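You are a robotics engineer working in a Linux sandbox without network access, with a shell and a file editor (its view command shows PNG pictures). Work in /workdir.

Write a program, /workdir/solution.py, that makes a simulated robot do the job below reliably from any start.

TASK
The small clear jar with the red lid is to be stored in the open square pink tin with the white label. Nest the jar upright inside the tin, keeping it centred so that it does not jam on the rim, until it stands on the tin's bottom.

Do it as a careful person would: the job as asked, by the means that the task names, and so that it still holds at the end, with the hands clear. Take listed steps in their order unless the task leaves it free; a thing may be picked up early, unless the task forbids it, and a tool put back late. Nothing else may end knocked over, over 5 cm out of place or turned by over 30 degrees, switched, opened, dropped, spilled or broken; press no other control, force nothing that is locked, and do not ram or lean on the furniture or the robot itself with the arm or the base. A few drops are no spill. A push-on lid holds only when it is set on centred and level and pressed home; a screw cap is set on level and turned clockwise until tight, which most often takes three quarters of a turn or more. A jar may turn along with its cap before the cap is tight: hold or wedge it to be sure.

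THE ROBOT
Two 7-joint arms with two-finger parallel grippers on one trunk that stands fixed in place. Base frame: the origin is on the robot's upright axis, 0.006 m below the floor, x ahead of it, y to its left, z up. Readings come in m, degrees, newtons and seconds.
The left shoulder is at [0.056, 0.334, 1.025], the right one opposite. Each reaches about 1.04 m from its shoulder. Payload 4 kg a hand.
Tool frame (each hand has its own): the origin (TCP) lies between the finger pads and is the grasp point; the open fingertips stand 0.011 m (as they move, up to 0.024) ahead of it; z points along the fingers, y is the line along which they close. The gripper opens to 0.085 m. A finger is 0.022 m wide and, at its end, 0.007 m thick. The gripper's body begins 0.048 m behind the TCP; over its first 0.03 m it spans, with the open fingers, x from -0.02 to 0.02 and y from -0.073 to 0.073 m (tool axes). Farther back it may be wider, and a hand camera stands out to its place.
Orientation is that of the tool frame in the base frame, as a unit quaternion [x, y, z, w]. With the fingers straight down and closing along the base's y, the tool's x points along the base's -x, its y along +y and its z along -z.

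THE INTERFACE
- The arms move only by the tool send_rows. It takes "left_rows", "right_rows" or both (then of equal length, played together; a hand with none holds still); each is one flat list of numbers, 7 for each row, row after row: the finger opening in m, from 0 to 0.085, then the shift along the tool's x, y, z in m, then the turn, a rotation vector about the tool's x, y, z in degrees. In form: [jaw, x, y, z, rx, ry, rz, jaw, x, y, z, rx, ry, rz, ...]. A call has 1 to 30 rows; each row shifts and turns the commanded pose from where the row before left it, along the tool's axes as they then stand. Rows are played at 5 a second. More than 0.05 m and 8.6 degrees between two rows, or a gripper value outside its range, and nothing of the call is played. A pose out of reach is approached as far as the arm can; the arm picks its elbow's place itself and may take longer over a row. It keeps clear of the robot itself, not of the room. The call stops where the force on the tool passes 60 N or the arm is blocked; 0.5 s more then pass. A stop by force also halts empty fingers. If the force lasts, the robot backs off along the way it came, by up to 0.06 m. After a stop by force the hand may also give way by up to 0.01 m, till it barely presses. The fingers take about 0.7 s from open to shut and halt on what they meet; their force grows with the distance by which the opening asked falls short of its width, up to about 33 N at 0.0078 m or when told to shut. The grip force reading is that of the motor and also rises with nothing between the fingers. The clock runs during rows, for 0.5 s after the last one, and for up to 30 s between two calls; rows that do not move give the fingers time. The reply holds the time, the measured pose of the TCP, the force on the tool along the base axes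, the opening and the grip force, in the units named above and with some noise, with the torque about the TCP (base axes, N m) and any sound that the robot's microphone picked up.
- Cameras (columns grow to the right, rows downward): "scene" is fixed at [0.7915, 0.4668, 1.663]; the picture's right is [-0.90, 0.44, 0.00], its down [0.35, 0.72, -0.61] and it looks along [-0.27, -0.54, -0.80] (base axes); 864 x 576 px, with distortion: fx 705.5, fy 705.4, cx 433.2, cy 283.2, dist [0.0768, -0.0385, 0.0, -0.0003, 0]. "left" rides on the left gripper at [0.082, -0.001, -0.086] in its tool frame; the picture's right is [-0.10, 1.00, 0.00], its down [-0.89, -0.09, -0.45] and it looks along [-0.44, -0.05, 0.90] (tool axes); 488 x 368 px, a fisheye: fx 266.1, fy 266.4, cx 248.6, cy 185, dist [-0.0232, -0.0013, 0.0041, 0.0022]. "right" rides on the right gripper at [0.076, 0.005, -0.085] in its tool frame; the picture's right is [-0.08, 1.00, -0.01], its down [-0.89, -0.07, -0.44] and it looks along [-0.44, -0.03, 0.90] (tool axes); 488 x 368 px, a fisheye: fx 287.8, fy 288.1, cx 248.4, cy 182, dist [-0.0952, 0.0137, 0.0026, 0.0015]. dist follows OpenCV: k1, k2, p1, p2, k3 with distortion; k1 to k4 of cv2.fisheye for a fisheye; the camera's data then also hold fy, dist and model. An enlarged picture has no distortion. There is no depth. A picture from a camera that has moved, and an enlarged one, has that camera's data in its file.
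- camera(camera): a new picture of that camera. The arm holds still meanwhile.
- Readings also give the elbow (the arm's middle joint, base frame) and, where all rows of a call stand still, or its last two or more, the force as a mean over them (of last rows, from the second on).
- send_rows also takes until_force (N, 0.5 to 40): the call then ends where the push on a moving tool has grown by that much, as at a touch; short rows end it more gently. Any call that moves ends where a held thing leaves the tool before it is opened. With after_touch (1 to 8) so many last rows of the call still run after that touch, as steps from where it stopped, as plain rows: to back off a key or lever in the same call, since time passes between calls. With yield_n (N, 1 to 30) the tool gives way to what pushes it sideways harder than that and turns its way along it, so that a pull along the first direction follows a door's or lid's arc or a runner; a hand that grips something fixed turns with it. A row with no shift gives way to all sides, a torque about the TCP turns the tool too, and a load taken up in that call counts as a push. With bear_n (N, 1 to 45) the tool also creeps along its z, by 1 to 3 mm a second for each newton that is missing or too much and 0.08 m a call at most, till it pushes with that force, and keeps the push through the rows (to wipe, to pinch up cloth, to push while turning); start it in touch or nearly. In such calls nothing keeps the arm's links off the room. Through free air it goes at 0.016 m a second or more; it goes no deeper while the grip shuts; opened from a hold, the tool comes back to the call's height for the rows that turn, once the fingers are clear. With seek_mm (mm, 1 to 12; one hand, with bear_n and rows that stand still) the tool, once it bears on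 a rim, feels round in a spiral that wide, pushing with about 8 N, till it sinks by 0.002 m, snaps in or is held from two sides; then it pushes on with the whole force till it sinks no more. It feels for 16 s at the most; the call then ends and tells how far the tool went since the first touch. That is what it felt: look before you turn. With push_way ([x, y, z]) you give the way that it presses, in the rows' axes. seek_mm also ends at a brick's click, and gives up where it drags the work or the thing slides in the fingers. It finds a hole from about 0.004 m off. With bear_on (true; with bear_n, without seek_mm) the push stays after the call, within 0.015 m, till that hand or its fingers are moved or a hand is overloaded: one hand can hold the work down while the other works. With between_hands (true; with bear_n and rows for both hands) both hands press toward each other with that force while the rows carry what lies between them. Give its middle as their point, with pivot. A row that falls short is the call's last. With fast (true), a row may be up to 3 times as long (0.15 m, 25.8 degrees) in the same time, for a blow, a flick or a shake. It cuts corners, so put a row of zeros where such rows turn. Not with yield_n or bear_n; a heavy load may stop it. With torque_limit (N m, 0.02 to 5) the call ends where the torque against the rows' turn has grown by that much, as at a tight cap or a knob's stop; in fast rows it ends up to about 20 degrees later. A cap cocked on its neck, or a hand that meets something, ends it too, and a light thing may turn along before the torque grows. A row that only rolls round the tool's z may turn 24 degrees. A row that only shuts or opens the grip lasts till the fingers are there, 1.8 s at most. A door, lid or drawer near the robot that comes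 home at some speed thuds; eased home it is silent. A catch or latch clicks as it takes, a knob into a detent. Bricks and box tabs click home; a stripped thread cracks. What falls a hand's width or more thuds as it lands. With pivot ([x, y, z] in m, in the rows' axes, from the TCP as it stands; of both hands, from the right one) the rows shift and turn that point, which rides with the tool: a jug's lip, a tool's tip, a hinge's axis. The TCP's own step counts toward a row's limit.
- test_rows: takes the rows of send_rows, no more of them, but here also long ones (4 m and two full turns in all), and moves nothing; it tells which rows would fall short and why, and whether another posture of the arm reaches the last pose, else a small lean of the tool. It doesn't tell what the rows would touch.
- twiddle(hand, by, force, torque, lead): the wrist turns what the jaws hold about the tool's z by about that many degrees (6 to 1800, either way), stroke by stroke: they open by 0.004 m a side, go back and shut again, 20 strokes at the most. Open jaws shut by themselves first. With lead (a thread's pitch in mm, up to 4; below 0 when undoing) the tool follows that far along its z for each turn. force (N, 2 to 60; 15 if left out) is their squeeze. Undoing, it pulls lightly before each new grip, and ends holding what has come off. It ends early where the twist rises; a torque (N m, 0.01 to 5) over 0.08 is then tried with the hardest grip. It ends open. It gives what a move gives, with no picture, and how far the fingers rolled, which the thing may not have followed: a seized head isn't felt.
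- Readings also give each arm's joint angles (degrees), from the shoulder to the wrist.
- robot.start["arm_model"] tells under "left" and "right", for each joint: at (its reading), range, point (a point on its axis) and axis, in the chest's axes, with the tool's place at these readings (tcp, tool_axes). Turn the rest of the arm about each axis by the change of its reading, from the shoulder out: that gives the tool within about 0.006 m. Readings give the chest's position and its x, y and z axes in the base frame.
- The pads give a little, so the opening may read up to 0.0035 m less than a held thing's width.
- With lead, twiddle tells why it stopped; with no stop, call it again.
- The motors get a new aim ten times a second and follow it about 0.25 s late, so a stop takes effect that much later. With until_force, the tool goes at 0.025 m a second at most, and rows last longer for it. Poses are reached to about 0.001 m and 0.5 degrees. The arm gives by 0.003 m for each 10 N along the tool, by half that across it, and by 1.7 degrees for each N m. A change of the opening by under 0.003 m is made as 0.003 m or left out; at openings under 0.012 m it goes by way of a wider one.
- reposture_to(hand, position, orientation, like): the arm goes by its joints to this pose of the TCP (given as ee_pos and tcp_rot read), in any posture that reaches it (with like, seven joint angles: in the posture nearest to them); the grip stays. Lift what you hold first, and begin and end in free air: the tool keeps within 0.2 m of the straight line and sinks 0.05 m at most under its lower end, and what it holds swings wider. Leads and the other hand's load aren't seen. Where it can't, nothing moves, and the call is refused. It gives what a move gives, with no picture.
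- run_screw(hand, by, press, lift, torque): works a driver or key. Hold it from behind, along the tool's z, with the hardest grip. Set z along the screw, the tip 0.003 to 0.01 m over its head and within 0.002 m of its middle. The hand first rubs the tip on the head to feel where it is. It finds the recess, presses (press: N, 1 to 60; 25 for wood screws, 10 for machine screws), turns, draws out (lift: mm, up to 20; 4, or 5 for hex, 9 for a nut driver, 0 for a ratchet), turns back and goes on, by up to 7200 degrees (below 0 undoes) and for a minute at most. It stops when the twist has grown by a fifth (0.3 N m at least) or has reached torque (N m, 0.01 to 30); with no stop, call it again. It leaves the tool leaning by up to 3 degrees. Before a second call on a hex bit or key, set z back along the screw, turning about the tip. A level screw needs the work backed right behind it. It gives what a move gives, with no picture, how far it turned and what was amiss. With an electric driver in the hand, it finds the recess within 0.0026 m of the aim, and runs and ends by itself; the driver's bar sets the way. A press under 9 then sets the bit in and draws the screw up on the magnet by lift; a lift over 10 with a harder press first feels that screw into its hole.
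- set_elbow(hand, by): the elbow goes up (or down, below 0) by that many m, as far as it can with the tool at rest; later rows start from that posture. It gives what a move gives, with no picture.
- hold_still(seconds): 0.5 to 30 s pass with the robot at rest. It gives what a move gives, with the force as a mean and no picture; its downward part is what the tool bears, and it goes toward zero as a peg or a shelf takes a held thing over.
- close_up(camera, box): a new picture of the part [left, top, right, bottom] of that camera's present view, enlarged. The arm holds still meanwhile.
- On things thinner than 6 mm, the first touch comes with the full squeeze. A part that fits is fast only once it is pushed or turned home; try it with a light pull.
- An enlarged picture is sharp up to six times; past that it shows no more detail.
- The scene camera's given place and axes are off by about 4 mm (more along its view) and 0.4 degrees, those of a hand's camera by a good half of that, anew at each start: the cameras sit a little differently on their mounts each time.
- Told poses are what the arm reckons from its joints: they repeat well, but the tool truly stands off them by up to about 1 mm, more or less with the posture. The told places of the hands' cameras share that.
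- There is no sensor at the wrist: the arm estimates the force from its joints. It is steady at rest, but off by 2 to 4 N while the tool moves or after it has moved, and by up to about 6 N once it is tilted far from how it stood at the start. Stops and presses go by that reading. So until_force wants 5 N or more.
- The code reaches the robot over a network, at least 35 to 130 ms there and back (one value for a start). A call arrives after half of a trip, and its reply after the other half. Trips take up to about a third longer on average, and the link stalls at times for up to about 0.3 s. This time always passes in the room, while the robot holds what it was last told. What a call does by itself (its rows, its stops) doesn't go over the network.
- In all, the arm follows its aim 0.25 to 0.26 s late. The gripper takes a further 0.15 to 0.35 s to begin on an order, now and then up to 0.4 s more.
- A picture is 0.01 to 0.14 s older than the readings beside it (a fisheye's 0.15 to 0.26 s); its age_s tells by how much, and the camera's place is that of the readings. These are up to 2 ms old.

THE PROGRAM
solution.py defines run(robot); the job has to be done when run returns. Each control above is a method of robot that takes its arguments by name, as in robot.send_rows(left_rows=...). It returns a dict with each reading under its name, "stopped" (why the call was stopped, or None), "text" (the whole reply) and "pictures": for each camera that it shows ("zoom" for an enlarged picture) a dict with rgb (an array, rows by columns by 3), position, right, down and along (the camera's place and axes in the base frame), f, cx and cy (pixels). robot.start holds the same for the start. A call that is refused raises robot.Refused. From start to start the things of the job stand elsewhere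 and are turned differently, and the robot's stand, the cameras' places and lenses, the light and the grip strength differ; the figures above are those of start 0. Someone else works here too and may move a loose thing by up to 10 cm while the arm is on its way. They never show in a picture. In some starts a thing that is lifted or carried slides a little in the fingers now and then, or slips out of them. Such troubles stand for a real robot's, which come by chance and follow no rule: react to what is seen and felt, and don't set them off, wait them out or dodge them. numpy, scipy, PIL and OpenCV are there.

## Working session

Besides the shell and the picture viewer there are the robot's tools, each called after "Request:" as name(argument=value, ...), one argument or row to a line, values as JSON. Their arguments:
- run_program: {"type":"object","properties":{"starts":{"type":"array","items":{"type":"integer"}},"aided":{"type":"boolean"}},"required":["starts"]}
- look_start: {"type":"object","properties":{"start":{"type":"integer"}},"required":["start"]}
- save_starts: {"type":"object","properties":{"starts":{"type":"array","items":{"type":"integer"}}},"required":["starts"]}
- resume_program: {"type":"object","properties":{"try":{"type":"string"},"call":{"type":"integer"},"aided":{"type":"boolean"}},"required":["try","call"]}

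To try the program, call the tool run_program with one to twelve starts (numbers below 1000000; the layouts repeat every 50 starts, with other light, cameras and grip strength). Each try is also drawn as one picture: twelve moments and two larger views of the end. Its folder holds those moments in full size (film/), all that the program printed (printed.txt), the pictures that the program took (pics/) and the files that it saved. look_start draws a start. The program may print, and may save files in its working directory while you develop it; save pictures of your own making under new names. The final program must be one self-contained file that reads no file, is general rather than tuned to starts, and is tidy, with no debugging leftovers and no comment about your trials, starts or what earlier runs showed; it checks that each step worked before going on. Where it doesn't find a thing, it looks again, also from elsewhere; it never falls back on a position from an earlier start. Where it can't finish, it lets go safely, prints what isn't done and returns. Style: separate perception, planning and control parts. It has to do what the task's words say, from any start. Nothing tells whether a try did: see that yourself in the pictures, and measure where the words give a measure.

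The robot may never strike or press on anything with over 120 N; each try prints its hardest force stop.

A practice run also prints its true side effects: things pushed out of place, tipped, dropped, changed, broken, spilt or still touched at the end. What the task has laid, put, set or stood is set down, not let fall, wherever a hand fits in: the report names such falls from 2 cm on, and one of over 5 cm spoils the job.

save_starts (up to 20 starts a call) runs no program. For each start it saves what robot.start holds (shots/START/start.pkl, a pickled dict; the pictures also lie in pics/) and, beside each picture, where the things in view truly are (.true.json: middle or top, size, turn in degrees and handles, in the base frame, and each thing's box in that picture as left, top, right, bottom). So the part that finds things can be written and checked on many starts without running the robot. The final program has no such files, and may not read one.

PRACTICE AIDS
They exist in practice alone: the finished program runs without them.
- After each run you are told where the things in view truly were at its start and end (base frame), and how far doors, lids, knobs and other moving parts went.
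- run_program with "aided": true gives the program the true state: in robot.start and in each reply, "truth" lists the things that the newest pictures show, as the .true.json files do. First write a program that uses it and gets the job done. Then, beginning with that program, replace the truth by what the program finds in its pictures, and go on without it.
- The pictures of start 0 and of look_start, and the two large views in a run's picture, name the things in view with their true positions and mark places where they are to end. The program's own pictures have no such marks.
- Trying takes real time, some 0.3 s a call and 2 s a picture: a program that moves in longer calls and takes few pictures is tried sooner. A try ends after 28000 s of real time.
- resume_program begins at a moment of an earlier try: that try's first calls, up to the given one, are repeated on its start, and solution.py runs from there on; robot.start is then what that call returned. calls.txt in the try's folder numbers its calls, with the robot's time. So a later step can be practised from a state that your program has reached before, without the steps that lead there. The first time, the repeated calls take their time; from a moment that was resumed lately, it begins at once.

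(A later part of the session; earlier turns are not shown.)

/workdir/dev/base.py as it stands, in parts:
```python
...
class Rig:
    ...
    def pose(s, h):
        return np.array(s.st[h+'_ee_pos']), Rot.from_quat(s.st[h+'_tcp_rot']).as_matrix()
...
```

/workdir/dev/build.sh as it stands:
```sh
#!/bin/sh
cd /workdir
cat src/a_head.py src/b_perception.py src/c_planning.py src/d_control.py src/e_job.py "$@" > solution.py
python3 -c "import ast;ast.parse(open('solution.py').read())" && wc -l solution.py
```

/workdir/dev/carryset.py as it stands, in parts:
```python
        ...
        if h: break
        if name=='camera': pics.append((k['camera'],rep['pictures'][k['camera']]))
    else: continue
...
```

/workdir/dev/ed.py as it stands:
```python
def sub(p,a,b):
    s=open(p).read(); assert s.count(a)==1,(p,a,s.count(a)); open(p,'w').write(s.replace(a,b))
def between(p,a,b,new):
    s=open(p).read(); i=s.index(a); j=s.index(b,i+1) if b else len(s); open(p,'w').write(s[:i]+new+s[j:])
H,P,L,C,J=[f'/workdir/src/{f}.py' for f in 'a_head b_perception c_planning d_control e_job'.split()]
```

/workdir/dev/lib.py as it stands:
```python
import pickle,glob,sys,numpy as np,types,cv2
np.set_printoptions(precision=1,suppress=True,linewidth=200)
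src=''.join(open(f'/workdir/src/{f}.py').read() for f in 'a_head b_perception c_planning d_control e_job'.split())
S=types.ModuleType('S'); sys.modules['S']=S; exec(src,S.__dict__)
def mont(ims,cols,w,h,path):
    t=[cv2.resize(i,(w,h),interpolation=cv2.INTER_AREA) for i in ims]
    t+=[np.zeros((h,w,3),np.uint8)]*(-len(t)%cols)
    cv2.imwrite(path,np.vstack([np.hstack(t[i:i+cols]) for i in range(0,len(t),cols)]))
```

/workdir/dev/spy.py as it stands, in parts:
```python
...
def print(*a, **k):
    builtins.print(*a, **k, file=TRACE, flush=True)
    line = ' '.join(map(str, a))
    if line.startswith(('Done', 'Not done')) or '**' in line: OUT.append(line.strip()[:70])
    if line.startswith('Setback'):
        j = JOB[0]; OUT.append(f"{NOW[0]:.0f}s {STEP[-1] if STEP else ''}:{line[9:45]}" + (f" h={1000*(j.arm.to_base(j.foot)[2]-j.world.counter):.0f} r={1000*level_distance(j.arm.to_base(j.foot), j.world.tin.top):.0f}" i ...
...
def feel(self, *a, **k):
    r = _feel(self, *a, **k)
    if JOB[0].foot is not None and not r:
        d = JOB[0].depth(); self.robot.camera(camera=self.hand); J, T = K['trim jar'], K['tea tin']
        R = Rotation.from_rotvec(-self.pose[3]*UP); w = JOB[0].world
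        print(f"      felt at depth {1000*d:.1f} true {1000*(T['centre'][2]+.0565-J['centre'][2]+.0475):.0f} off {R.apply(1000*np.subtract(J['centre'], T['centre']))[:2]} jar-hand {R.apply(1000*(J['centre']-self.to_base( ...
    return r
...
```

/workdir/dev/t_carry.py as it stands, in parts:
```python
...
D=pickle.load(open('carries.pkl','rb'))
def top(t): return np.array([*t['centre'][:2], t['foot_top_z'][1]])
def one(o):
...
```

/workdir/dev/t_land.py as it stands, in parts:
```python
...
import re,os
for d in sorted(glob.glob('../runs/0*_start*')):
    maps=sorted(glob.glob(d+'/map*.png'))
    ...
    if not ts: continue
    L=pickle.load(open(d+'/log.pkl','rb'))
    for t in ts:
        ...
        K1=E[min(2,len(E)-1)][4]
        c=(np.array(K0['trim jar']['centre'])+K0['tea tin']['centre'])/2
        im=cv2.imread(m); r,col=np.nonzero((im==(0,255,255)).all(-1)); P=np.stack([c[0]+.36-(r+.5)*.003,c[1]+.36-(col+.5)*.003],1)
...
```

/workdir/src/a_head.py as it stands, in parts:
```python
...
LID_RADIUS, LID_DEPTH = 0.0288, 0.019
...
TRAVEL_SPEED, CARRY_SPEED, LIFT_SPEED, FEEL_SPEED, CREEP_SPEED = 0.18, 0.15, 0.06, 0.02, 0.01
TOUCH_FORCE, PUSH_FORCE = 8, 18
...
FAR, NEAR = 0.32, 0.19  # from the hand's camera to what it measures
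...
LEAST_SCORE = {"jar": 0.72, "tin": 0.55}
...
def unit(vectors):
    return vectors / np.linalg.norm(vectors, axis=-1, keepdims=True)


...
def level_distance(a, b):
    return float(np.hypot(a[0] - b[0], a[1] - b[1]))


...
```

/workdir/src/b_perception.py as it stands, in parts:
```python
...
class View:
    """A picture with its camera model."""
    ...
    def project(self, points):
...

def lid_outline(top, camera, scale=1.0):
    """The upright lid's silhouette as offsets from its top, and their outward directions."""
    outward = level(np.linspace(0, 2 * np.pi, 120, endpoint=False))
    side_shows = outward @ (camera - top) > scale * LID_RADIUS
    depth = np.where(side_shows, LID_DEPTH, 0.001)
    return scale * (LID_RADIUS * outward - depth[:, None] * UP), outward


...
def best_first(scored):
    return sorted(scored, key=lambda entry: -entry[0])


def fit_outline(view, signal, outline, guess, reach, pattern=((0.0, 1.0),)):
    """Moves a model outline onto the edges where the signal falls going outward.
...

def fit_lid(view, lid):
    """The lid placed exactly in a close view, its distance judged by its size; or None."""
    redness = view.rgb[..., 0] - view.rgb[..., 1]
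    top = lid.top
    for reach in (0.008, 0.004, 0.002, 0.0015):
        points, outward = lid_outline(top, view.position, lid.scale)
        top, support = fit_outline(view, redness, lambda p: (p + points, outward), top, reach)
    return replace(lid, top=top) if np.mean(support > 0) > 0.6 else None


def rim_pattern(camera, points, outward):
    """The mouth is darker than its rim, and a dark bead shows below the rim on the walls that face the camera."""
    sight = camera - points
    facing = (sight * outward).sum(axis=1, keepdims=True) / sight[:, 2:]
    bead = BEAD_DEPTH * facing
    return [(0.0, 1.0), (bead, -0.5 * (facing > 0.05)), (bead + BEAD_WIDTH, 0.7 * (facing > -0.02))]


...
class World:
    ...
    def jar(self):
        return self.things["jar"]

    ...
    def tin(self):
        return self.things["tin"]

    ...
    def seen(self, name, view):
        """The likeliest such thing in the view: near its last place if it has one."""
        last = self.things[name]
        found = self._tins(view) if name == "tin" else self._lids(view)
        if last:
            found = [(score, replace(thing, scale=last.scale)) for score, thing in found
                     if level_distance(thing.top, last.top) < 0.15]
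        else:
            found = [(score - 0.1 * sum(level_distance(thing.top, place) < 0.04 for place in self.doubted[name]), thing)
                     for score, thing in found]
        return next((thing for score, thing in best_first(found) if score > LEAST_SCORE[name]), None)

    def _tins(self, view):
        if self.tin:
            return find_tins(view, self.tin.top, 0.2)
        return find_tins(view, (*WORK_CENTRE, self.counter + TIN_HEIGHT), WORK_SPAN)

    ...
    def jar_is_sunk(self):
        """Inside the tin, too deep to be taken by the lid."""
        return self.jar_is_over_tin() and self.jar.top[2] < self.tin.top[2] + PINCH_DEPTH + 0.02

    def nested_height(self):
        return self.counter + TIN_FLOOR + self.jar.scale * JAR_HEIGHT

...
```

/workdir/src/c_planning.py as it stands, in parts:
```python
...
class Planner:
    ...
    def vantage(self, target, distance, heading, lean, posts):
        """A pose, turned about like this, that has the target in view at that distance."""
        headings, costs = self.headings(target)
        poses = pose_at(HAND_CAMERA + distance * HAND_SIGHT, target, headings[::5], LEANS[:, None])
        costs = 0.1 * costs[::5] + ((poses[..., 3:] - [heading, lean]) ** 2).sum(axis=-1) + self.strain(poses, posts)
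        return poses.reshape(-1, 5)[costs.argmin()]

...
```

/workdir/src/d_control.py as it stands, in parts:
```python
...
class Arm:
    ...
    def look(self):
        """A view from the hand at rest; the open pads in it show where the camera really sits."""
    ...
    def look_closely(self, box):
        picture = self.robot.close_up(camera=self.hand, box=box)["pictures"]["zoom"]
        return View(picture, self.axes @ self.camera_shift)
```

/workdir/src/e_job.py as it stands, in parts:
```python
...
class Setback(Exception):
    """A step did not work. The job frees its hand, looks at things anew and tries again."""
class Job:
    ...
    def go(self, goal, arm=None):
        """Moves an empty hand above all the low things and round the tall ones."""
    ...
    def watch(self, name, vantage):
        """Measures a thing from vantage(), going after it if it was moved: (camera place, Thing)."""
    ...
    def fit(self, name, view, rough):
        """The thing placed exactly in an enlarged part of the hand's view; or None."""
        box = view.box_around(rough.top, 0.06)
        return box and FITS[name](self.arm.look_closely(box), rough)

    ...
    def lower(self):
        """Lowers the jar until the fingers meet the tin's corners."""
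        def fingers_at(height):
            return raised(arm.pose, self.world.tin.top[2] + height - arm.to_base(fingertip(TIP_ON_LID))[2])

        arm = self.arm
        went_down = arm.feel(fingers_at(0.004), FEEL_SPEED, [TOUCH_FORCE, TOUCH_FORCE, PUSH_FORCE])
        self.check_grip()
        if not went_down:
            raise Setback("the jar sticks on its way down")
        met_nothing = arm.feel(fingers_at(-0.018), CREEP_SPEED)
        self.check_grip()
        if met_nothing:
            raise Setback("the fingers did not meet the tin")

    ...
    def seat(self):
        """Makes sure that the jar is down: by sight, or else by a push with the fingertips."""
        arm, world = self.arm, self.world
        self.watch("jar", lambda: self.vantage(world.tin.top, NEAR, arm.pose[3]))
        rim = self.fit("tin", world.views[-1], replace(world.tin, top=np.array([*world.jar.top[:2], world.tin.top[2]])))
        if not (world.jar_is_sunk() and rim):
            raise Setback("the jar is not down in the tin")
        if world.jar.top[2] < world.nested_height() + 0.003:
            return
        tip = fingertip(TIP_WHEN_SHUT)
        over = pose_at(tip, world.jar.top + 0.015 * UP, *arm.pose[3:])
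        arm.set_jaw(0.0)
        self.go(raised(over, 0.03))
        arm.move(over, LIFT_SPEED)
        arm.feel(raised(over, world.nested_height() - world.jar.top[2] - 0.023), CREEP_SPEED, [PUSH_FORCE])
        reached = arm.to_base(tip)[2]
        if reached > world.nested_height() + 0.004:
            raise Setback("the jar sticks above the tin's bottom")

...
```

```bash
cd /workdir/dev && cat > /tmp/e5.py <<'EOF'
from ed import *
sub(P, "def lid_outline(top, camera, scale=1.0):", "def lid_outline(top, camera, scale=1.0, side=LID_DEPTH):")
sub(P, "np.where(side_shows, LID_DEPTH, 0.001)", "np.where(side_shows, side, 0.001)")
between(P, "def fit_lid(", "def rim_pattern", '''def fit_lid(view, lid):
    """The lid placed exactly in a close view, its distance judged by its size; or None.

    Down in the tin its side may be hidden, and then its top alone has to do.
    """
    redness = view.rgb[..., 0] - view.rgb[..., 1]
    for side in (LID_DEPTH, 0.001):
        top = lid.top
        for reach in (0.008, 0.004, 0.002, 0.0015):
            points, outward = lid_outline(top, view.position, lid.scale, side)
            top, support = fit_outline(view, redness, lambda p: (p + points, outward), top, reach)
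        if np.mean(support > 0) > 0.6:
            return replace(lid, top=top)
    return None


''')
EOF
PYTHONPATH=. python3 /tmp/e5.py; cat > t_nest.py <<'EOF'
from lib import *
import os
if not os.path.exists('nested.pkl'):
    out=[]
    for d in sorted(glob.glob('../runs/0*_start*')):
        if not os.path.exists(d+'/log.pkl') or int(d.split('/')[-1][:3])<13: continue
        L=pickle.load(open(d+'/log.pkl','rb')); n=0
        for e in L:
            if len(e)!=5: break
            name,k,rep,st,K=e
            if name=='close_up' and 'trim jar' in K and 'tea tin' in K and np.linalg.norm(np.subtract(K['trim jar']['centre'],K['tea tin']['centre']))<.008 and min(st['left_opening'],st['right_opening'])>.08:
                n+=1
                if n%2: out.append((d,rep['pictures']['zoom'],K))
    pickle.dump(out,open('nested.pkl','wb'))
for d,p,K in pickle.load(open('nested.pkl','rb')):
    v=S.View(p); t=np.array([*K['trim jar']['centre'][:2],K['trim jar']['foot_top_z'][1]]); red=v.rgb[...,0]-v.rgb[...,1]; s=''
    for side in (S.LID_DEPTH,.001):
        top=t+[.003,-.002,-.004]
        for reach in (0.008, 0.004, 0.002, 0.0015):
            pts,o=S.lid_outline(top,v.position,1,side); top,sup=S.fit_outline(v,red,lambda p:(p+pts,o),top,reach)
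        s+=f" | {np.mean(sup>0):.2f} {sup.mean():.1f} dz {1000*(top-t)[2]:5.1f}"
    print(d[8:].ljust(12),f"obl {np.degrees(np.arccos(S.unit(v.position-t)[2])):.0f}",s)
EOF
python3 t_nest.py | paste - - 
```

```text
015_start25  obl 5  | 1.00 4.5 dz  -1.9 | 1.00 4.5 dz  -1.9	015_start3   obl 19  | 0.71 4.0 dz  -5.9 | 1.00 5.6 dz  -1.9
016_start13  obl 13  | 0.77 3.6 dz  -3.2 | 1.00 4.5 dz  -2.4	016_start14  obl 3  | 1.00 5.4 dz  -2.3 | 1.00 5.4 dz  -2.3
016_start18  obl 28  | 0.93 4.6 dz   0.5 | 1.00 5.1 dz   0.4	016_start18  obl 28  | 0.94 4.3 dz   0.7 | 0.98 4.8 dz   0.6
016_start29  obl 3  | 1.00 5.5 dz  -3.9 | 1.00 5.5 dz  -3.9	016_start3   obl 22  | 0.72 3.7 dz  -8.6 | 0.97 5.3 dz  -1.5
016_start4   obl 12  | 0.82 4.5 dz  -1.3 | 1.00 5.3 dz  -0.9	016_start5   obl 4  | 1.00 6.7 dz   0.6 | 1.00 6.7 dz   0.6
016_start6   obl 21  | 0.72 3.8 dz   1.1 | 1.00 5.3 dz   5.5	016_start6   obl 21  | 0.72 3.7 dz   0.9 | 1.00 5.2 dz   5.6
017_start0   obl 20  | 0.78 3.9 dz  -1.5 | 1.00 5.0 dz  -1.6	017_start1   obl 8  | 1.00 5.3 dz  -6.0 | 1.00 5.3 dz  -5.9
017_start10  obl 5  | 1.00 4.4 dz   1.4 | 1.00 4.4 dz   1.4	017_start10  obl 38  | 0.67 3.5 dz  -5.3 | 0.92 5.1 dz  -5.4
017_start10  obl 35  | 0.33 1.6 dz -54.3 | 0.87 4.7 dz  -5.9	017_start11  obl 15  | 0.74 3.7 dz  -4.3 | 1.00 4.8 dz  -3.9
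017_start12  obl 23  | 0.72 4.1 dz -14.4 | 1.00 6.0 dz  -6.8	017_start15  obl 11  | 0.89 3.6 dz  -6.6 | 1.00 4.1 dz  -6.0
017_start15  obl 10  | 0.83 4.7 dz -10.2 | 1.00 5.6 dz  -6.6	017_start15  obl 10  | 1.00 4.8 dz  -6.3 | 1.00 4.8 dz  -5.7
017_start15  obl 10  | 0.82 4.4 dz  -9.7 | 1.00 5.3 dz  -6.6	017_start15  obl 11  | 1.00 4.5 dz  -6.0 | 1.00 4.6 dz  -5.3
017_start15  obl 9  | 0.87 4.7 dz  -9.4 | 1.00 5.4 dz  -6.2	017_start15  obl 10  | 1.00 4.8 dz  -6.0 | 1.00 4.9 dz  -5.3
017_start15  obl 10  | 0.80 4.3 dz  -8.9 | 1.00 5.3 dz  -6.4	017_start15  obl 11  | 0.90 4.2 dz  -6.1 | 1.00 4.7 dz  -5.5
017_start15  obl 10  | 0.82 4.7 dz -10.1 | 1.00 5.6 dz  -6.1	017_start15  obl 11  | 0.86 4.1 dz  -6.4 | 1.00 4.8 dz  -5.6
017_start15  obl 10  | 0.82 4.5 dz -10.0 | 1.00 5.3 dz  -6.3	017_start15  obl 11  | 0.91 4.2 dz  -6.2 | 1.00 4.7 dz  -5.4
017_start16  obl 19  | 0.67 3.9 dz  -5.3 | 1.00 5.5 dz  -5.0	017_start2   obl 2  | 1.00 5.4 dz  -2.8 | 1.00 5.4 dz  -2.8
017_start7   obl 25  | 0.72 3.8 dz -10.8 | 0.98 5.7 dz  -3.1	017_start8   obl 4  | 1.00 4.8 dz  -3.8 | 1.00 4.8 dz  -3.8
017_start9   obl 23  | 0.52 2.6 dz -17.0 | 1.00 5.2 dz  -3.4	019_start10  obl 5  | 1.00 5.1 dz   1.1 | 1.00 5.1 dz   1.1
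019_start15  obl 13  | 0.76 3.1 dz  -6.5 | 1.00 4.1 dz  -5.9	019_start17  obl 25  | 0.73 3.8 dz -11.6 | 0.98 5.6 dz  -3.6
019_start19  obl 10  | 1.00 5.0 dz  -2.5 | 1.00 5.0 dz  -1.9	019_start21  obl 3  | 1.00 4.6 dz  -2.1 | 1.00 4.6 dz  -2.1
019_start22  obl 16  | 0.76 4.3 dz  -6.8 | 1.00 5.7 dz  -6.5	019_start23  obl 13  | 0.79 4.6 dz   0.2 | 1.00 5.7 dz   0.6
019_start26  obl 14  | 0.77 4.2 dz   2.2 | 1.00 5.2 dz   2.8	019_start27  obl 13  | 0.81 3.7 dz  -7.2 | 1.00 4.5 dz  -6.3
019_start28  obl 10  | 1.00 4.2 dz  -1.1 | 1.00 4.2 dz  -0.4	019_start70  obl 22  | 0.72 4.3 dz -10.5 | 1.00 6.1 dz  -4.4
019_start77  obl 12  | 0.87 4.4 dz  -1.8 | 1.00 5.1 dz  -1.0	020_start19  obl 10  | 1.00 4.7 dz  -2.5 | 1.00 4.7 dz  -2.0
020_start21  obl 3  | 1.00 4.4 dz  -1.9 | 1.00 4.4 dz  -1.9	020_start25  obl 4  | 1.00 4.7 dz  -2.0 | 1.00 4.7 dz  -2.0
020_start26  obl 5  | 1.00 5.1 dz  -3.3 | 1.00 5.1 dz  -3.3	020_start28  obl 18  | 0.67 3.5 dz   1.4 | 1.00 4.9 dz   1.7
020_start53  obl 24  | 0.71 3.6 dz -15.2 | 1.00 5.6 dz  -6.0	020_start55  obl 3  | 1.00 5.6 dz  -5.8 | 1.00 5.6 dz  -5.8
020_start56  obl 23  | 0.72 3.5 dz  -4.7 | 1.00 5.1 dz   1.9	020_start68  obl 28  | 0.41 1.8 dz -18.9 | 0.98 4.6 dz  -2.2
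020_start68  obl 28  | 0.62 2.7 dz -13.5 | 0.99 4.7 dz  -2.1	020_start69  obl 10  | 1.00 4.3 dz  -1.6 | 1.00 4.4 dz  -0.9
020_start71  obl 2  | 1.00 4.8 dz  -4.9 | 1.00 4.8 dz  -4.9	020_start78  obl 17  | 0.71 3.5 dz  -0.4 | 1.00 4.7 dz  -0.0
021_start10  obl 13  | 0.79 3.8 dz   0.4 | 1.00 4.7 dz   1.1	021_start11  obl 17  | 0.71 3.7 dz  -4.6 | 1.00 4.8 dz  -4.1
021_start12  obl 24  | 0.69 3.9 dz -16.6 | 0.97 6.1 dz  -6.7	021_start17  obl 14  | 0.77 4.5 dz  -4.2 | 1.00 5.6 dz  -3.6
021_start2   obl 6  | 1.00 5.8 dz  -3.0 | 1.00 5.8 dz  -3.0	021_start23  obl 4  | 1.00 5.1 dz   0.5 | 1.00 5.1 dz   0.5
021_start7   obl 20  | 0.81 4.2 dz   1.1 | 0.98 5.2 dz   1.0	022_start1   obl 4  | 1.00 5.7 dz  -5.2 | 1.00 5.7 dz  -5.2
022_start10  obl 5  | 1.00 4.8 dz   1.1 | 1.00 4.8 dz   1.1	022_start17  obl 20  | 0.72 4.0 dz  -7.6 | 1.00 5.5 dz  -3.8
022_start3   obl 22  | 0.72 3.7 dz  -8.7 | 1.00 5.5 dz  -1.7	022_start4   obl 7  | 1.00 4.2 dz  -0.6 | 1.00 4.2 dz  -0.6
022_start6   obl 24  | 0.85 4.5 dz   5.8 | 0.97 5.3 dz   5.5	022_start7   obl 37  | 0.71 4.1 dz  -2.8 | 0.96 5.5 dz  -3.4
022_start7   obl 32  | 0.40 2.1 dz -22.5 | 0.95 5.3 dz  -3.6	022_start7   obl 32  | 0.72 4.4 dz  -4.1 | 1.00 6.0 dz  -5.3
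022_start7   obl 32  | 0.72 4.1 dz  -4.1 | 1.00 5.6 dz  -5.4	
```

```bash
cd /workdir/dev && cat > t_free.py <<'EOF'
from lib import *
import os
R=[]
for d in sorted(glob.glob('../runs/02*_start*')+glob.glob('../runs/019_start*')):
    L=pickle.load(open(d+'/log.pkl','rb')); n=0
    for name,k,rep,st,K in L:
        if name!='close_up' or K['trim jar']['tilt']>10 or np.linalg.norm(np.subtract(K['trim jar']['centre'],K['tea tin']['centre']))<.008: continue
        v=S.View(rep['pictures']['zoom']); t=np.array([*K['trim jar']['centre'][:2],K['trim jar']['centre'][2]+.0475])
        if np.abs(v.project(t)/v.size-.5).max()>.15: continue
        n+=1
        if n>7: break
        red=v.rgb[...,0]-v.rgb[...,1]; r=[]
        for side in (S.LID_DEPTH,.001):
            top=t+[.002,-.002,-.002]
            for reach in (0.008, 0.004, 0.002, 0.0015):
                pts,o=S.lid_outline(top,v.position,1,side); top,sup=S.fit_outline(v,red,lambda p:(p+pts,o),top,reach)
            r.append((np.mean(sup>0),sup.mean(),top))
        R.append((d,1000*np.linalg.norm(v.position-t),r[0][0],r[1][0],r[0][1],r[1][1],1000*np.linalg.norm(r[0][2]-r[1][2])))
A=np.array([r[1:] for r in R]); print(len(A),'sil share pct',np.percentile(100*A[:,1],[0,5,50]),'top share',np.percentile(100*A[:,2],[0,5,50]))
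for nm,c in (('share',A[:,2]>A[:,1]),('mean',A[:,4]>A[:,3])):
    print(nm,'top chosen',c.sum(),'diffs',np.sort(A[c,5])[-10:])
print('all diffs',np.percentile(A[:,5],[50,90,99]))
EOF
python3 t_free.py
```

```text
246 sil share pct [ 80.8  92.5 100. ] top share [ 66.7  80.  100. ]
share top chosen 11 diffs [0.2 0.2 0.4 0.5 0.7 0.7 0.7 0.8 0.8 1. ]
mean top chosen 36 diffs [0.7 0.7 0.8 0.8 1.  1.  1.1 1.1 1.2 2.4]
all diffs [0.  0.9 2.5]
```

```bash
cd /workdir/dev && cat > /tmp/e6.py <<'EOF'
from ed import *
between(P, "    redness = view.rgb[..., 0] - view.rgb[..., 1]", "def rim_pattern", '''    redness = view.rgb[..., 0] - view.rgb[..., 1]
    fits = []
    for side in (LID_DEPTH, 0.001):
        top = lid.top
        for reach in (0.008, 0.004, 0.002, 0.0015):
            points, outward = lid_outline(top, view.position, lid.scale, side)
            top, support = fit_outline(view, redness, lambda p: (p + points, outward), top, reach)
        fits.append((np.mean(support > 0), replace(lid, top=top)))
    share, lid = best_first(fits)[0]
    return lid if share > 0.6 else None


''')
between(J, "        self.watch(\"jar\", lambda: self.vantage(world.tin.top, NEAR", "        if world.jar.top[2] < world.nested_height()", '''        self.go(self.vantage(world.tin.top, NEAR, arm.pose[3]))
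        view = arm.look()
        lid = self.fit("jar", view, world.jar)
        if lid is None:
            raise Setback("the lid is not to be seen in the tin")
        world.things["jar"] = lid
        rim = self.fit("tin", view, replace(world.tin, top=np.array([*lid.top[:2], world.tin.top[2]])))
        if not (rim and world.jar_is_sunk()):
            raise Setback("the jar is not down in the tin")
''')
EOF
PYTHONPATH=. python3 /tmp/e6.py; cd ..; cat > dev/perch.py <<'EOF'


_pn = Job.passes_neck
def pn(self, *a):
    """test: leave the jar perched on the ledge"""
    r = _pn(self, *a)
    if not r and not hasattr(self, 'once') and abs((K['trim jar']['yaw']-K['tea tin']['yaw']) % 18 - 9) > 4:
        self.once = 1; self.aloft = False
        raise Setback('PERCHED')
    return r
Job.passes_neck = pn
EOF
dev/build.sh dev/spy.py dev/perch.py
```

```text
1305 solution.py
```

Request:
run_program(
  starts=[100,102,105,107,108,109,113,114],
  aided=true,
)

```text
start 100: the program ran to its end; ended at 440 s after 287 calls; force stops 0; side effects: jar tipped; picture: runs/023_start100/film.png
truly, at the start (base frame, m): trim jar middle [0.713, 0.137, 0.854], turned 152.0 degrees; tea tin middle [0.798, -0.077, 0.863], turned -159.0 degrees; teaspoon middle [0.712, -0.271, 0.813], turned 52.0 degrees; sponge middle [0.728, 0.029, 0.822]
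truly, at the end (base frame, m): trim jar middle [0.78, -0.07, 0.947], turned 141.0 degrees; tea tin middle [0.798, -0.078, 0.863], turned -159.0 degrees
truly, parts that move: kettle lid turns from 0 (shut) to 82 (open) degrees: -0 at the start, -0 to -0 on the way, -0 at the end
65s enter_tin:PERCHED. h=107 r=1 | 95s measure:the jar is not where it seemed to be | 113s measure:the tin is not where it seemed to be | 185s survey:no upright tin is to be seen. | 244s survey:no upright tin is to be seen. | 304s survey:no upright tin is to be seen. | 370s survey:no upright tin is to be seen. | 436s survey:no upright tin is to be seen. | Not done: the jar does not stand in the tin, as no upright tin is to b

start 102: the program ran to its end; ended at 86 s after 77 calls; force stops 0; side effects: none; picture: runs/023_start102/film.png
truly, at the start (base frame, m): trim jar middle [0.582, 0.175, 0.85], turned -136.0 degrees; tea tin middle [0.76, -0.157, 0.859], turned 44.0 degrees; flask cup middle [0.738, 0.118, 1.034], turned 54.0 degrees
truly, at the end (base frame, m): trim jar middle [0.76, -0.157, 0.854], turned 179.0 degrees; tea tin middle [0.76, -0.157, 0.859], turned 44.0 degrees; sponge middle [0.697, -0.062, 0.819]; flask cup middle [0.738, 0.118, 1.034], turned 54.0 degrees; vacuum flask middle [0.738, 0.118, 0.929], turned 54.0 degrees; lid middle [0.945, -0.103, 0.811], turned 101.0 degrees; teaspoon middle [0.882, -0.333, 0.81], turned 6.0 degrees; tap spout middle [0.529, 0.783, 1.133], turned to 0.0 degrees (shut 0.0, open 60.0); enamel mug middle [1.013, 0.121, 0.842], turned 132.0 degrees
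truly, parts that move: tap spout turns from 0 (shut) to 60 (open) degrees: 0 at the start, 0 to 0 on the way, 0 at the end
64s lower:the fingers did not meet the tin. h=29 r=1 | Done: the jar stands upright on the tin's bottom.

start 105: the program ran to its end; ended at 274 s after 246 calls; force stops 0; side effects: jar tipped; picture: runs/023_start105/film.png
truly, at the start (base frame, m): trim jar middle [0.4, 0.223, 0.849], turned 122.0 degrees; tea tin middle [0.438, -0.202, 0.858], turned 95.0 degrees; flask cup middle [0.506, 0.147, 1.034], turned -14.0 degrees; vacuum flask middle [0.506, 0.147, 0.928], turned -14.0 degrees; sponge middle [0.351, 0.061, 0.818]; lid middle [0.552, -0.19, 0.811], turned -55.0 degrees
truly, at the end (base frame, m): trim jar middle [0.491, -0.004, 0.836], turned -90.0 degrees; tea tin middle [0.438, -0.202, 0.858], turned 95.0 degrees; kettle lid middle [0.679, -0.417, 1.016], turned to -0.0 degrees (shut 0.0, open 82.0); flask cup middle [0.512, 0.152, 1.034], turned -10.0 degrees; lid middle [0.552, -0.19, 0.811], turned -55.0 degrees; enamel mug middle [0.702, -0.196, 0.842], turned 141.0 degrees; vacuum flask middle [0.512, 0.152, 0.928], turned -10.0 degrees; teaspoon middle [0.368, -0.348, 0.809], turned -26.0 degrees
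truly, parts that move: lunch box lid turns from 0 (shut) to 105 (open) degrees: -0 at the start, -0 to -0 on the way, -0 at the end; kettle lid turns from 0 (shut) to 82 (open) degrees: -0 at the start, -0 to -0 on the way, -0 at the end; kettle switch turns from 0 (shut) to 14 (open) degrees: 0 at the start, 0 to 0 on the way, 0 at the end
** t=29.8 trim jar moved [-6.  0.  0.] since t=27.4 | ** t=30.9 trim jar moved [-88.  10.   0.] since t=29.8 | 55s carry:the jar is not in the fingers. h=44 r=456 | ** t=103.6 vacuum flask moved [6. 5. 0.] since t=100.8 | ** t=103.6 flask cup moved [6. 4. 0.] since t=100.8 | 104s carry:the jar is not in the fingers. h=44 r=226 | ** t=105.3 flask cup moved [-4. -1.  0.] since t=103.6 | 127s measure:the jar is not where it seemed to be | 157s measure:the jar is not where it seemed to be | 181s measure:the jar is not where it seemed to be | 212s survey:no upright jar is to be seen. | 241s survey:no upright jar is to be seen. | 272s survey:no upright jar is to be seen. | Not done: the jar does not stand in the tin, as no upright jar is to b

start 107: the program ran to its end; ended at 108 s after 81 calls; force stops 0; side effects: none; picture: runs/023_start107/film.png
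truly, at the start (base frame, m): trim jar middle [0.769, 0.286, 0.849], turned 171.0 degrees; tea tin middle [0.824, 0.062, 0.858], turned 170.0 degrees; sponge middle [0.7, 0.183, 0.818]; flask cup middle [0.846, 0.204, 1.034], turned 2.0 degrees
truly, at the end (base frame, m): trim jar middle [0.904, 0.012, 0.853], turned 141.0 degrees; tea tin middle [0.904, 0.012, 0.858], turned 169.0 degrees; flask cup middle [0.846, 0.204, 1.034], turned 2.0 degrees; vacuum flask middle [0.846, 0.204, 0.928], turned 2.0 degrees; sponge middle [0.7, 0.183, 0.818]; lid middle [0.913, -0.164, 0.811], turned -31.0 degrees; enamel mug middle [1.054, 0.011, 0.842], turned 130.0 degrees; teaspoon middle [0.821, -0.269, 0.809], turned 50.0 degrees; enamel mug middle [1.132, 0.163, 0.842], turned 80.0 degrees; enamel mug middle [1.13, 0.297, 0.842], turned 19.0 degrees
truly, parts that move: kettle lid turns from 0 (shut) to 82 (open) degrees: -0 at the start, -0 to -0 on the way, -0 at the end
** t=32.7 tea tin moved [ 50. -31.   0.] since t=29.0 | ** t=33.8 tea tin moved [ 27. -17.   0.] since t=32.7 | Done: the jar stands upright on the tin's bottom.

start 108: the program ran to its end; ended at 336 s after 278 calls; force stops 0; side effects: jar tipped; picture: runs/023_start108/film.png
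truly, at the start (base frame, m): trim jar middle [0.539, 0.108, 0.847], turned -69.0 degrees; tea tin middle [0.695, -0.112, 0.856], turned 138.0 degrees; flask cup middle [0.739, 0.064, 1.032], turned -42.0 degrees
truly, at the end (base frame, m): trim jar middle [0.677, -0.113, 0.94], turned -101.0 degrees; tea tin middle [0.696, -0.112, 0.856], turned 138.0 degrees
truly, parts that move: kettle lid turns from 0 (shut) to 82 (open) degrees: -0 at the start, -0 to -0 on the way, -0 at the end
57s enter_tin:PERCHED. h=107 r=0 | 80s measure:the jar is not where it seemed to be | 89s measure:the tin is not where it seemed to be | 137s survey:no upright tin is to be seen. | 184s measure:the tin is not where it seemed to be | 230s survey:the hand was held up on its way. | 281s survey:the hand was held up on its way. | 332s survey:no upright tin is to be seen. | Not done: the jar does not stand in the tin, as no upright tin is to b

start 109: the program ran to its end; ended at 324 s after 283 calls; force stops 0; side effects: jar tipped; picture: runs/023_start109/film.png
truly, at the start (base frame, m): trim jar middle [0.679, 0.316, 0.843], turned -173.0 degrees; tea tin middle [0.715, -0.132, 0.852], turned 144.0 degrees
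truly, at the end (base frame, m): trim jar middle [0.747, -0.058, 0.937], turned 133.0 degrees; tea tin middle [0.766, -0.055, 0.852], turned 146.0 degrees
truly, parts that move: kettle lid turns from 0 (shut) to 82 (open) degrees: -0 at the start, -0 to -0 on the way, -0 at the end
** t=23.3 tea tin moved [16. 24.  0.] since t=20.9 | ** t=24.4 tea tin moved [34. 53.  0.] since t=23.3 | 69s enter_tin:PERCHED. h=105 r=4 | 85s measure:the tin is not where it seemed to be | 122s survey:no upright tin is to be seen. | 161s survey:no upright tin is to be seen. | 201s survey:no upright tin is to be seen. | 241s survey:no upright tin is to be seen. | 282s survey:no upright tin is to be seen. | 320s survey:no upright tin is to be seen. | Not done: the jar does not stand in the tin, as no upright tin is to b

start 113: the program ran to its end; ended at 414 s after 294 calls; force stops 0; side effects: none; picture: runs/023_start113/film.png
truly, at the start (base frame, m): trim jar middle [0.837, 0.178, 0.854], turned 168.0 degrees; tea tin middle [0.721, -0.06, 0.863], turned -129.0 degrees
truly, at the end (base frame, m): trim jar middle [0.689, -0.101, 0.961], turned -179.0 degrees; tea tin middle [0.689, -0.102, 0.863], turned -129.0 degrees
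truly, parts that move: kettle lid turns from 0 (shut) to 82 (open) degrees: -0 at the start, -0 to -0 on the way, -0 at the end; kettle switch turns from 0 (shut) to 14 (open) degrees: 0 at the start, 0 to 0 on the way, 0 at the end
** t=22.5 tea tin moved [-32. -42.   0.] since t=20.0 | 69s enter_tin:PERCHED. h=107 r=1 | 93s measure:the tin is not where it seemed to be | 121s measure:the tin is not where it seemed to be | 181s survey:no upright tin is to be seen. | 241s survey:no upright tin is to be seen. | 292s survey:no upright tin is to be seen. | 358s survey:no upright tin is to be seen. | 410s survey:no upright tin is to be seen. | Not done: the jar does not stand in the tin, as no upright tin is to b

start 114: the program ran to its end; ended at 89 s after 73 calls; force stops 0; side effects: none; picture: runs/023_start114/film.png
truly, at the start (base frame, m): trim jar middle [0.794, 0.258, 0.849], turned 81.0 degrees; tea tin middle [0.674, -0.061, 0.858], turned -98.0 degrees; sponge middle [0.678, 0.044, 0.818]; teaspoon middle [0.724, -0.283, 0.809], turned 34.0 degrees
truly, at the end (base frame, m): trim jar middle [0.672, -0.062, 0.853], turned 37.0 degrees; tea tin middle [0.672, -0.062, 0.858], turned -97.0 degrees; sponge middle [0.678, 0.044, 0.818]; teaspoon middle [0.724, -0.283, 0.809], turned 34.0 degrees; lid middle [0.93, -0.204, 0.811], turned 21.0 degrees; enamel mug middle [1.004, -0.006, 0.842], turned 82.0 degrees; flask cup middle [0.959, 0.228, 1.034], turned -10.0 degrees; vacuum flask middle [0.959, 0.228, 0.928], turned -10.0 degrees
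Done: the jar stands upright on the tin's bottom.
```

```bash
cd /workdir && for s in 100 113; do grep -A12 PERCHED runs/023_start$s/trace.txt | cut -c1-230; echo; done; grep -B8 "did not meet" runs/023_start102/trace.txt | cut -c1-230; grep -B6 -A3 "vacuum flask moved" runs/023_start105/trace.txt | cut -c1-200; cd dev; python3 -c "
from lib import *
mont([cv2.imread(f) for f in sorted(glob.glob('../runs/023_start105/map*png'))]+[cv2.imread(sorted(glob.glob('../runs/023_start100/film/*png'))[i]) for i in (2,3)],4,400,360,'/tmp/a.png')"
```

```text
Setback: PERCHED.
   t=66.6 F=[-3.5, -1.5, -2.1] o=0.0569 stopped in row 4 (left hand): force
   t=67.9 F=[-3.1, -2.2, -2.6] o=0.0569 stopped in row 4 (left hand): force
      felt at depth 5.0 true 6 off [-0.9 -0.4] jar-hand [ 0.4 -0.6] tin-est [0.8 0.3] tilt 1 0 relyaw 0 tinyaw -159.0 head -24.2 lean 42.2
t=73.0 release 
t=76.8 survey jar err [  16.9   -7.3 -103.1] s=0.9963 tilt 59 tin err [-0.9  0.1 -0.7] s=1.0007 yaw -0.1 flask [93.8 15.2] [0.945, 0.16, 1.038]
t=82.7 fit jar err [-32.3  13.7 -25. ] s=0.9963 tilt 59
t=86.0 fit FAILED
t=88.9 fit FAILED
t=92.0 fit FAILED
t=94.9 fit FAILED
Setback: the jar is not where it seemed to be.
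t=100.0 survey jar err [ 232.4  -71.8 -102.8] s=1.0000 tilt 59 tin err [-0.9  0.1 -0.7] s=1.0007 yaw -0.1 flask [93.8 16. ] [0.945, 0.16, 1.038]

Setback: PERCHED.
   t=70.8 F=[0.3, 0.7, -0.2] o=0.0572 stopped in row 4 (left hand): force
   t=72.1 F=[1.3, 0.5, -1.9] o=0.0572 stopped in row 3 (left hand): force
      felt at depth 5.4 true 6 off [0. 0.] jar-hand [1.  0.2] tin-est [ 0.6 -0. ] tilt 1 0 relyaw 4 tinyaw -129.0 head 5.3 lean 36.0
t=77.3 release 
t=80.9 survey jar err [  20.4 -122.3  -77. ] s=0.9986 tilt 1 tin err [-0.6 -0.1  0.7] s=1.0013 yaw 0.2 flask [96.2 15.2] [0.964, 0.15, 1.038]
t=87.0 untwist right [-21.4  -3.2  31.7  82.    1.6 100.8  -1.6] -55
t=87.0 choose_arm right lean 24 park 55
Setback: the tin is not where it seemed to be.
t=101.6 untwist right [ 19.   25.6 -11.2  63.6  14.9  69.4 -25.6] 5
t=110.0 untwist right [ 35.4  27.8 -24.   51.1  14.3  76.1  -6.8] 48
t=114.3 survey jar err [  20.4 -123.3  -77. ] s=0.9986 tilt 1 tin err [378.5 -38.5   1. ] s=1.0000 yaw 27.0 flask [96.2 15.2] [0.964, 0.15, 1.038]
t=116.6 untwist right [ 27.1  35.1 -19.   49.8  15.   57.7  -6.7] 36

t=38.1 grasp 
t=45.6 fit jar err [-1.   0.9  0.6] s=0.9971 tilt 0
t=45.6 lid_in_hand off [-0.  -0.1  0.2] lean 24 o=0.0571 g=35.5 q=[24.3, 33.7, 19.2, 86.3, -28.7, 41.9, 38.2]
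t=48.6 carry 
t=49.9 fit jar err [-1.2  1.5  0.8] s=0.9971 tilt 0
t=49.9 lid_in_hand off [-0.4 -0.1  0.5] lean 24 o=0.0571 g=35.2 q=[31.2, 44.5, 35.5, 53.1, -22.5, 64.5, -4.6]
t=56.1 enter_tin depth 29.9 offdiag 0
   t=61.5 F=[-0.2, 0.5, -0.2] o=0.0571 stopped in row 11 (right hand): force
Setback: the fingers did not meet the tin.
t=86.1 fit jar err [-1.2 -1.5 -0.1] s=0.9985 tilt 0
t=89.6 fit jar err [ 0.3 -1.1  0.3] s=0.9985 tilt 0
t=89.6 measure jar err [ 0.  -1.2  0.1] s=0.9989 tilt 0 cam 0.76 [-1.4  3.1 -0.1]
t=94.5 fit jar err [ 0.9 -1.3 -0.4] s=0.9989 tilt 0
t=94.5 lid_in_hand off [0.4 2.3 2.5] lean 24 o=0.0851 g=0.1 q=[62.8, 34.3, -5.5, 93.2, 6.5, 28.6, -4.9]
t=97.5 grasp 
   ** t=103.6 vacuum flask moved [6. 5. 0.] since t=100.8
   ** t=103.6 flask cup moved [6. 4. 0.] since t=100.8
   t=103.6 F=[-4.1, 1.7, -1.2] o=0.0029 stopped in row 10 (right hand): the held thing left the tool
Setback: the jar is not in the fingers.
```

View /tmp/a.png

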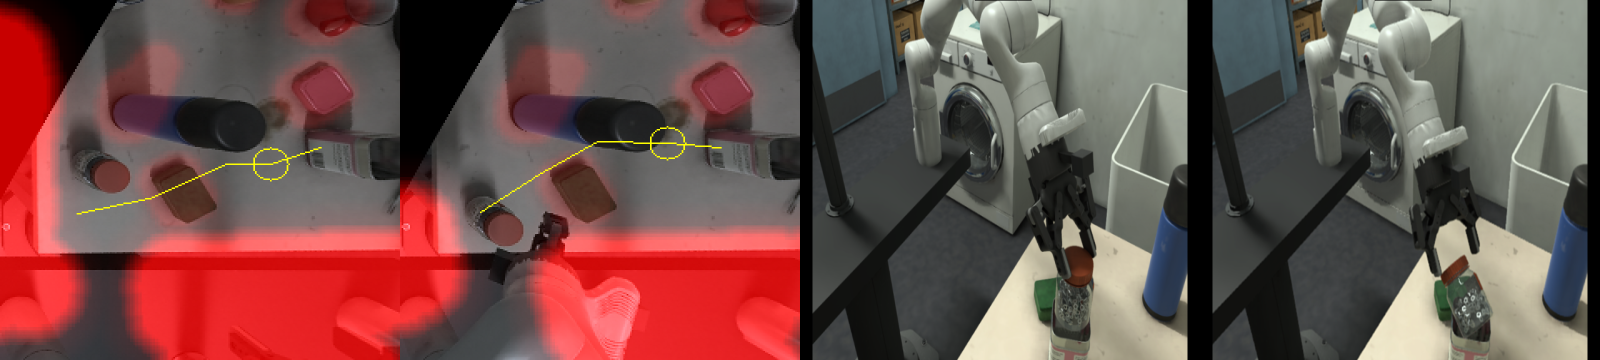

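View /workdir/runs/023_start108/film.png

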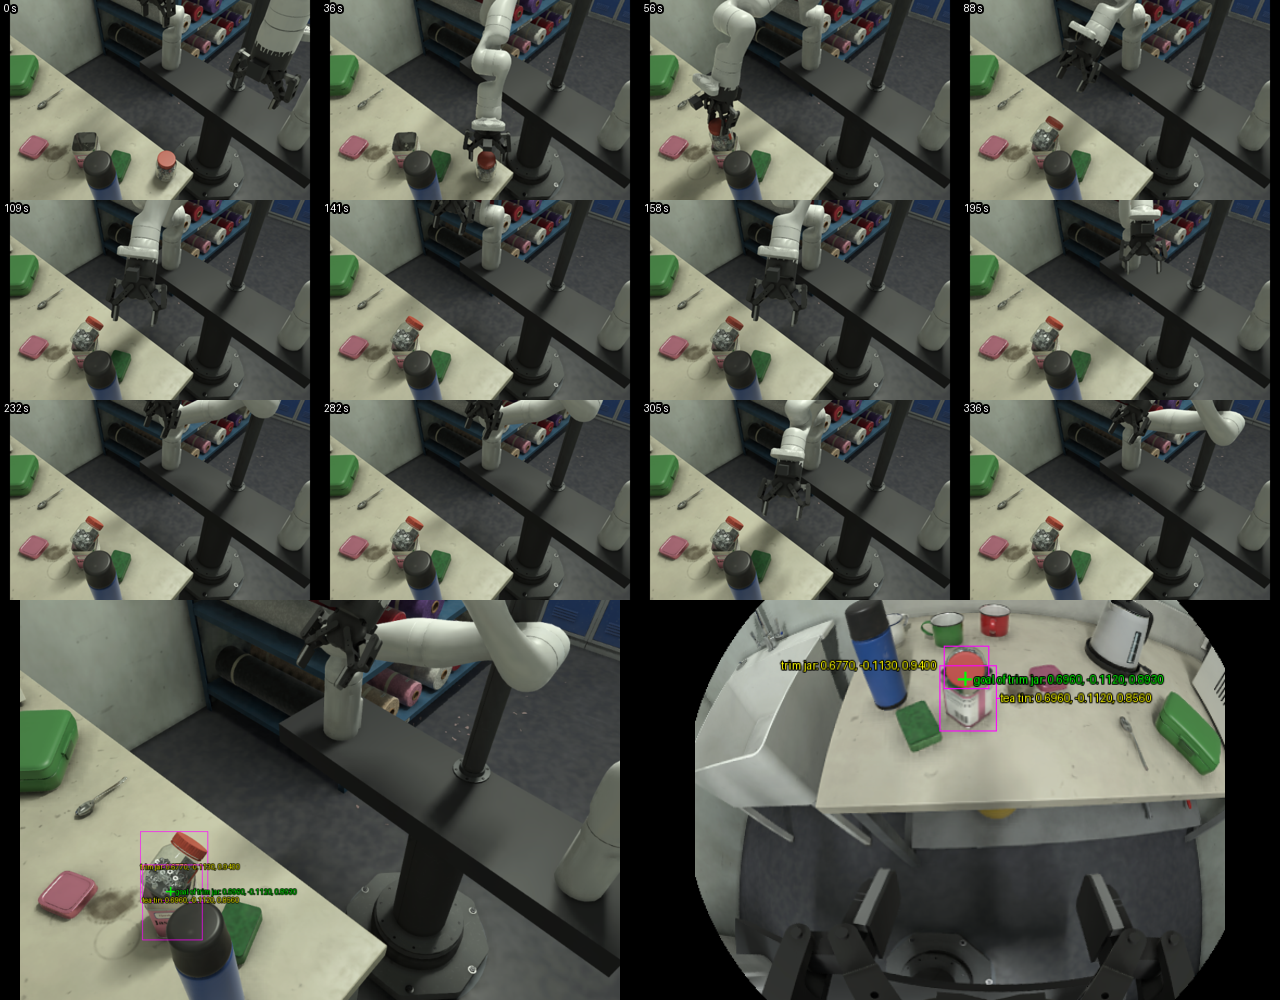

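```bash
cd /workdir/dev && cat > /tmp/e7.py <<'EOF'
from ed import *
sub(J, "arm.feel(fingers_at(-0.018), CREEP_SPEED)", "arm.feel(fingers_at(-0.018), CREEP_SPEED, [TOUCH_FORCE])")
between(P, "        if last:\n            found = [(score, replace", "    def _tins", '''        if last:
            found = [(score - level_distance(thing.top, last.top), replace(thing, scale=last.scale))
                     for score, thing in found if score > LEAST_SCORE[name] and level_distance(thing.top, last.top) < 0.15]
        else:
            found = [(score - 0.1 * sum(level_distance(thing.top, place) < 0.04 for place in self.doubted[name]), thing)
                     for score, thing in found]
            found = [(score, thing) for score, thing in found if score > LEAST_SCORE[name]]
        return best_first(found)[0][1] if found else None

''')
EOF
PYTHONPATH=. python3 /tmp/e7.py; cd ..; dev/build.sh dev/spy.py
```

```text
1295 solution.py
```

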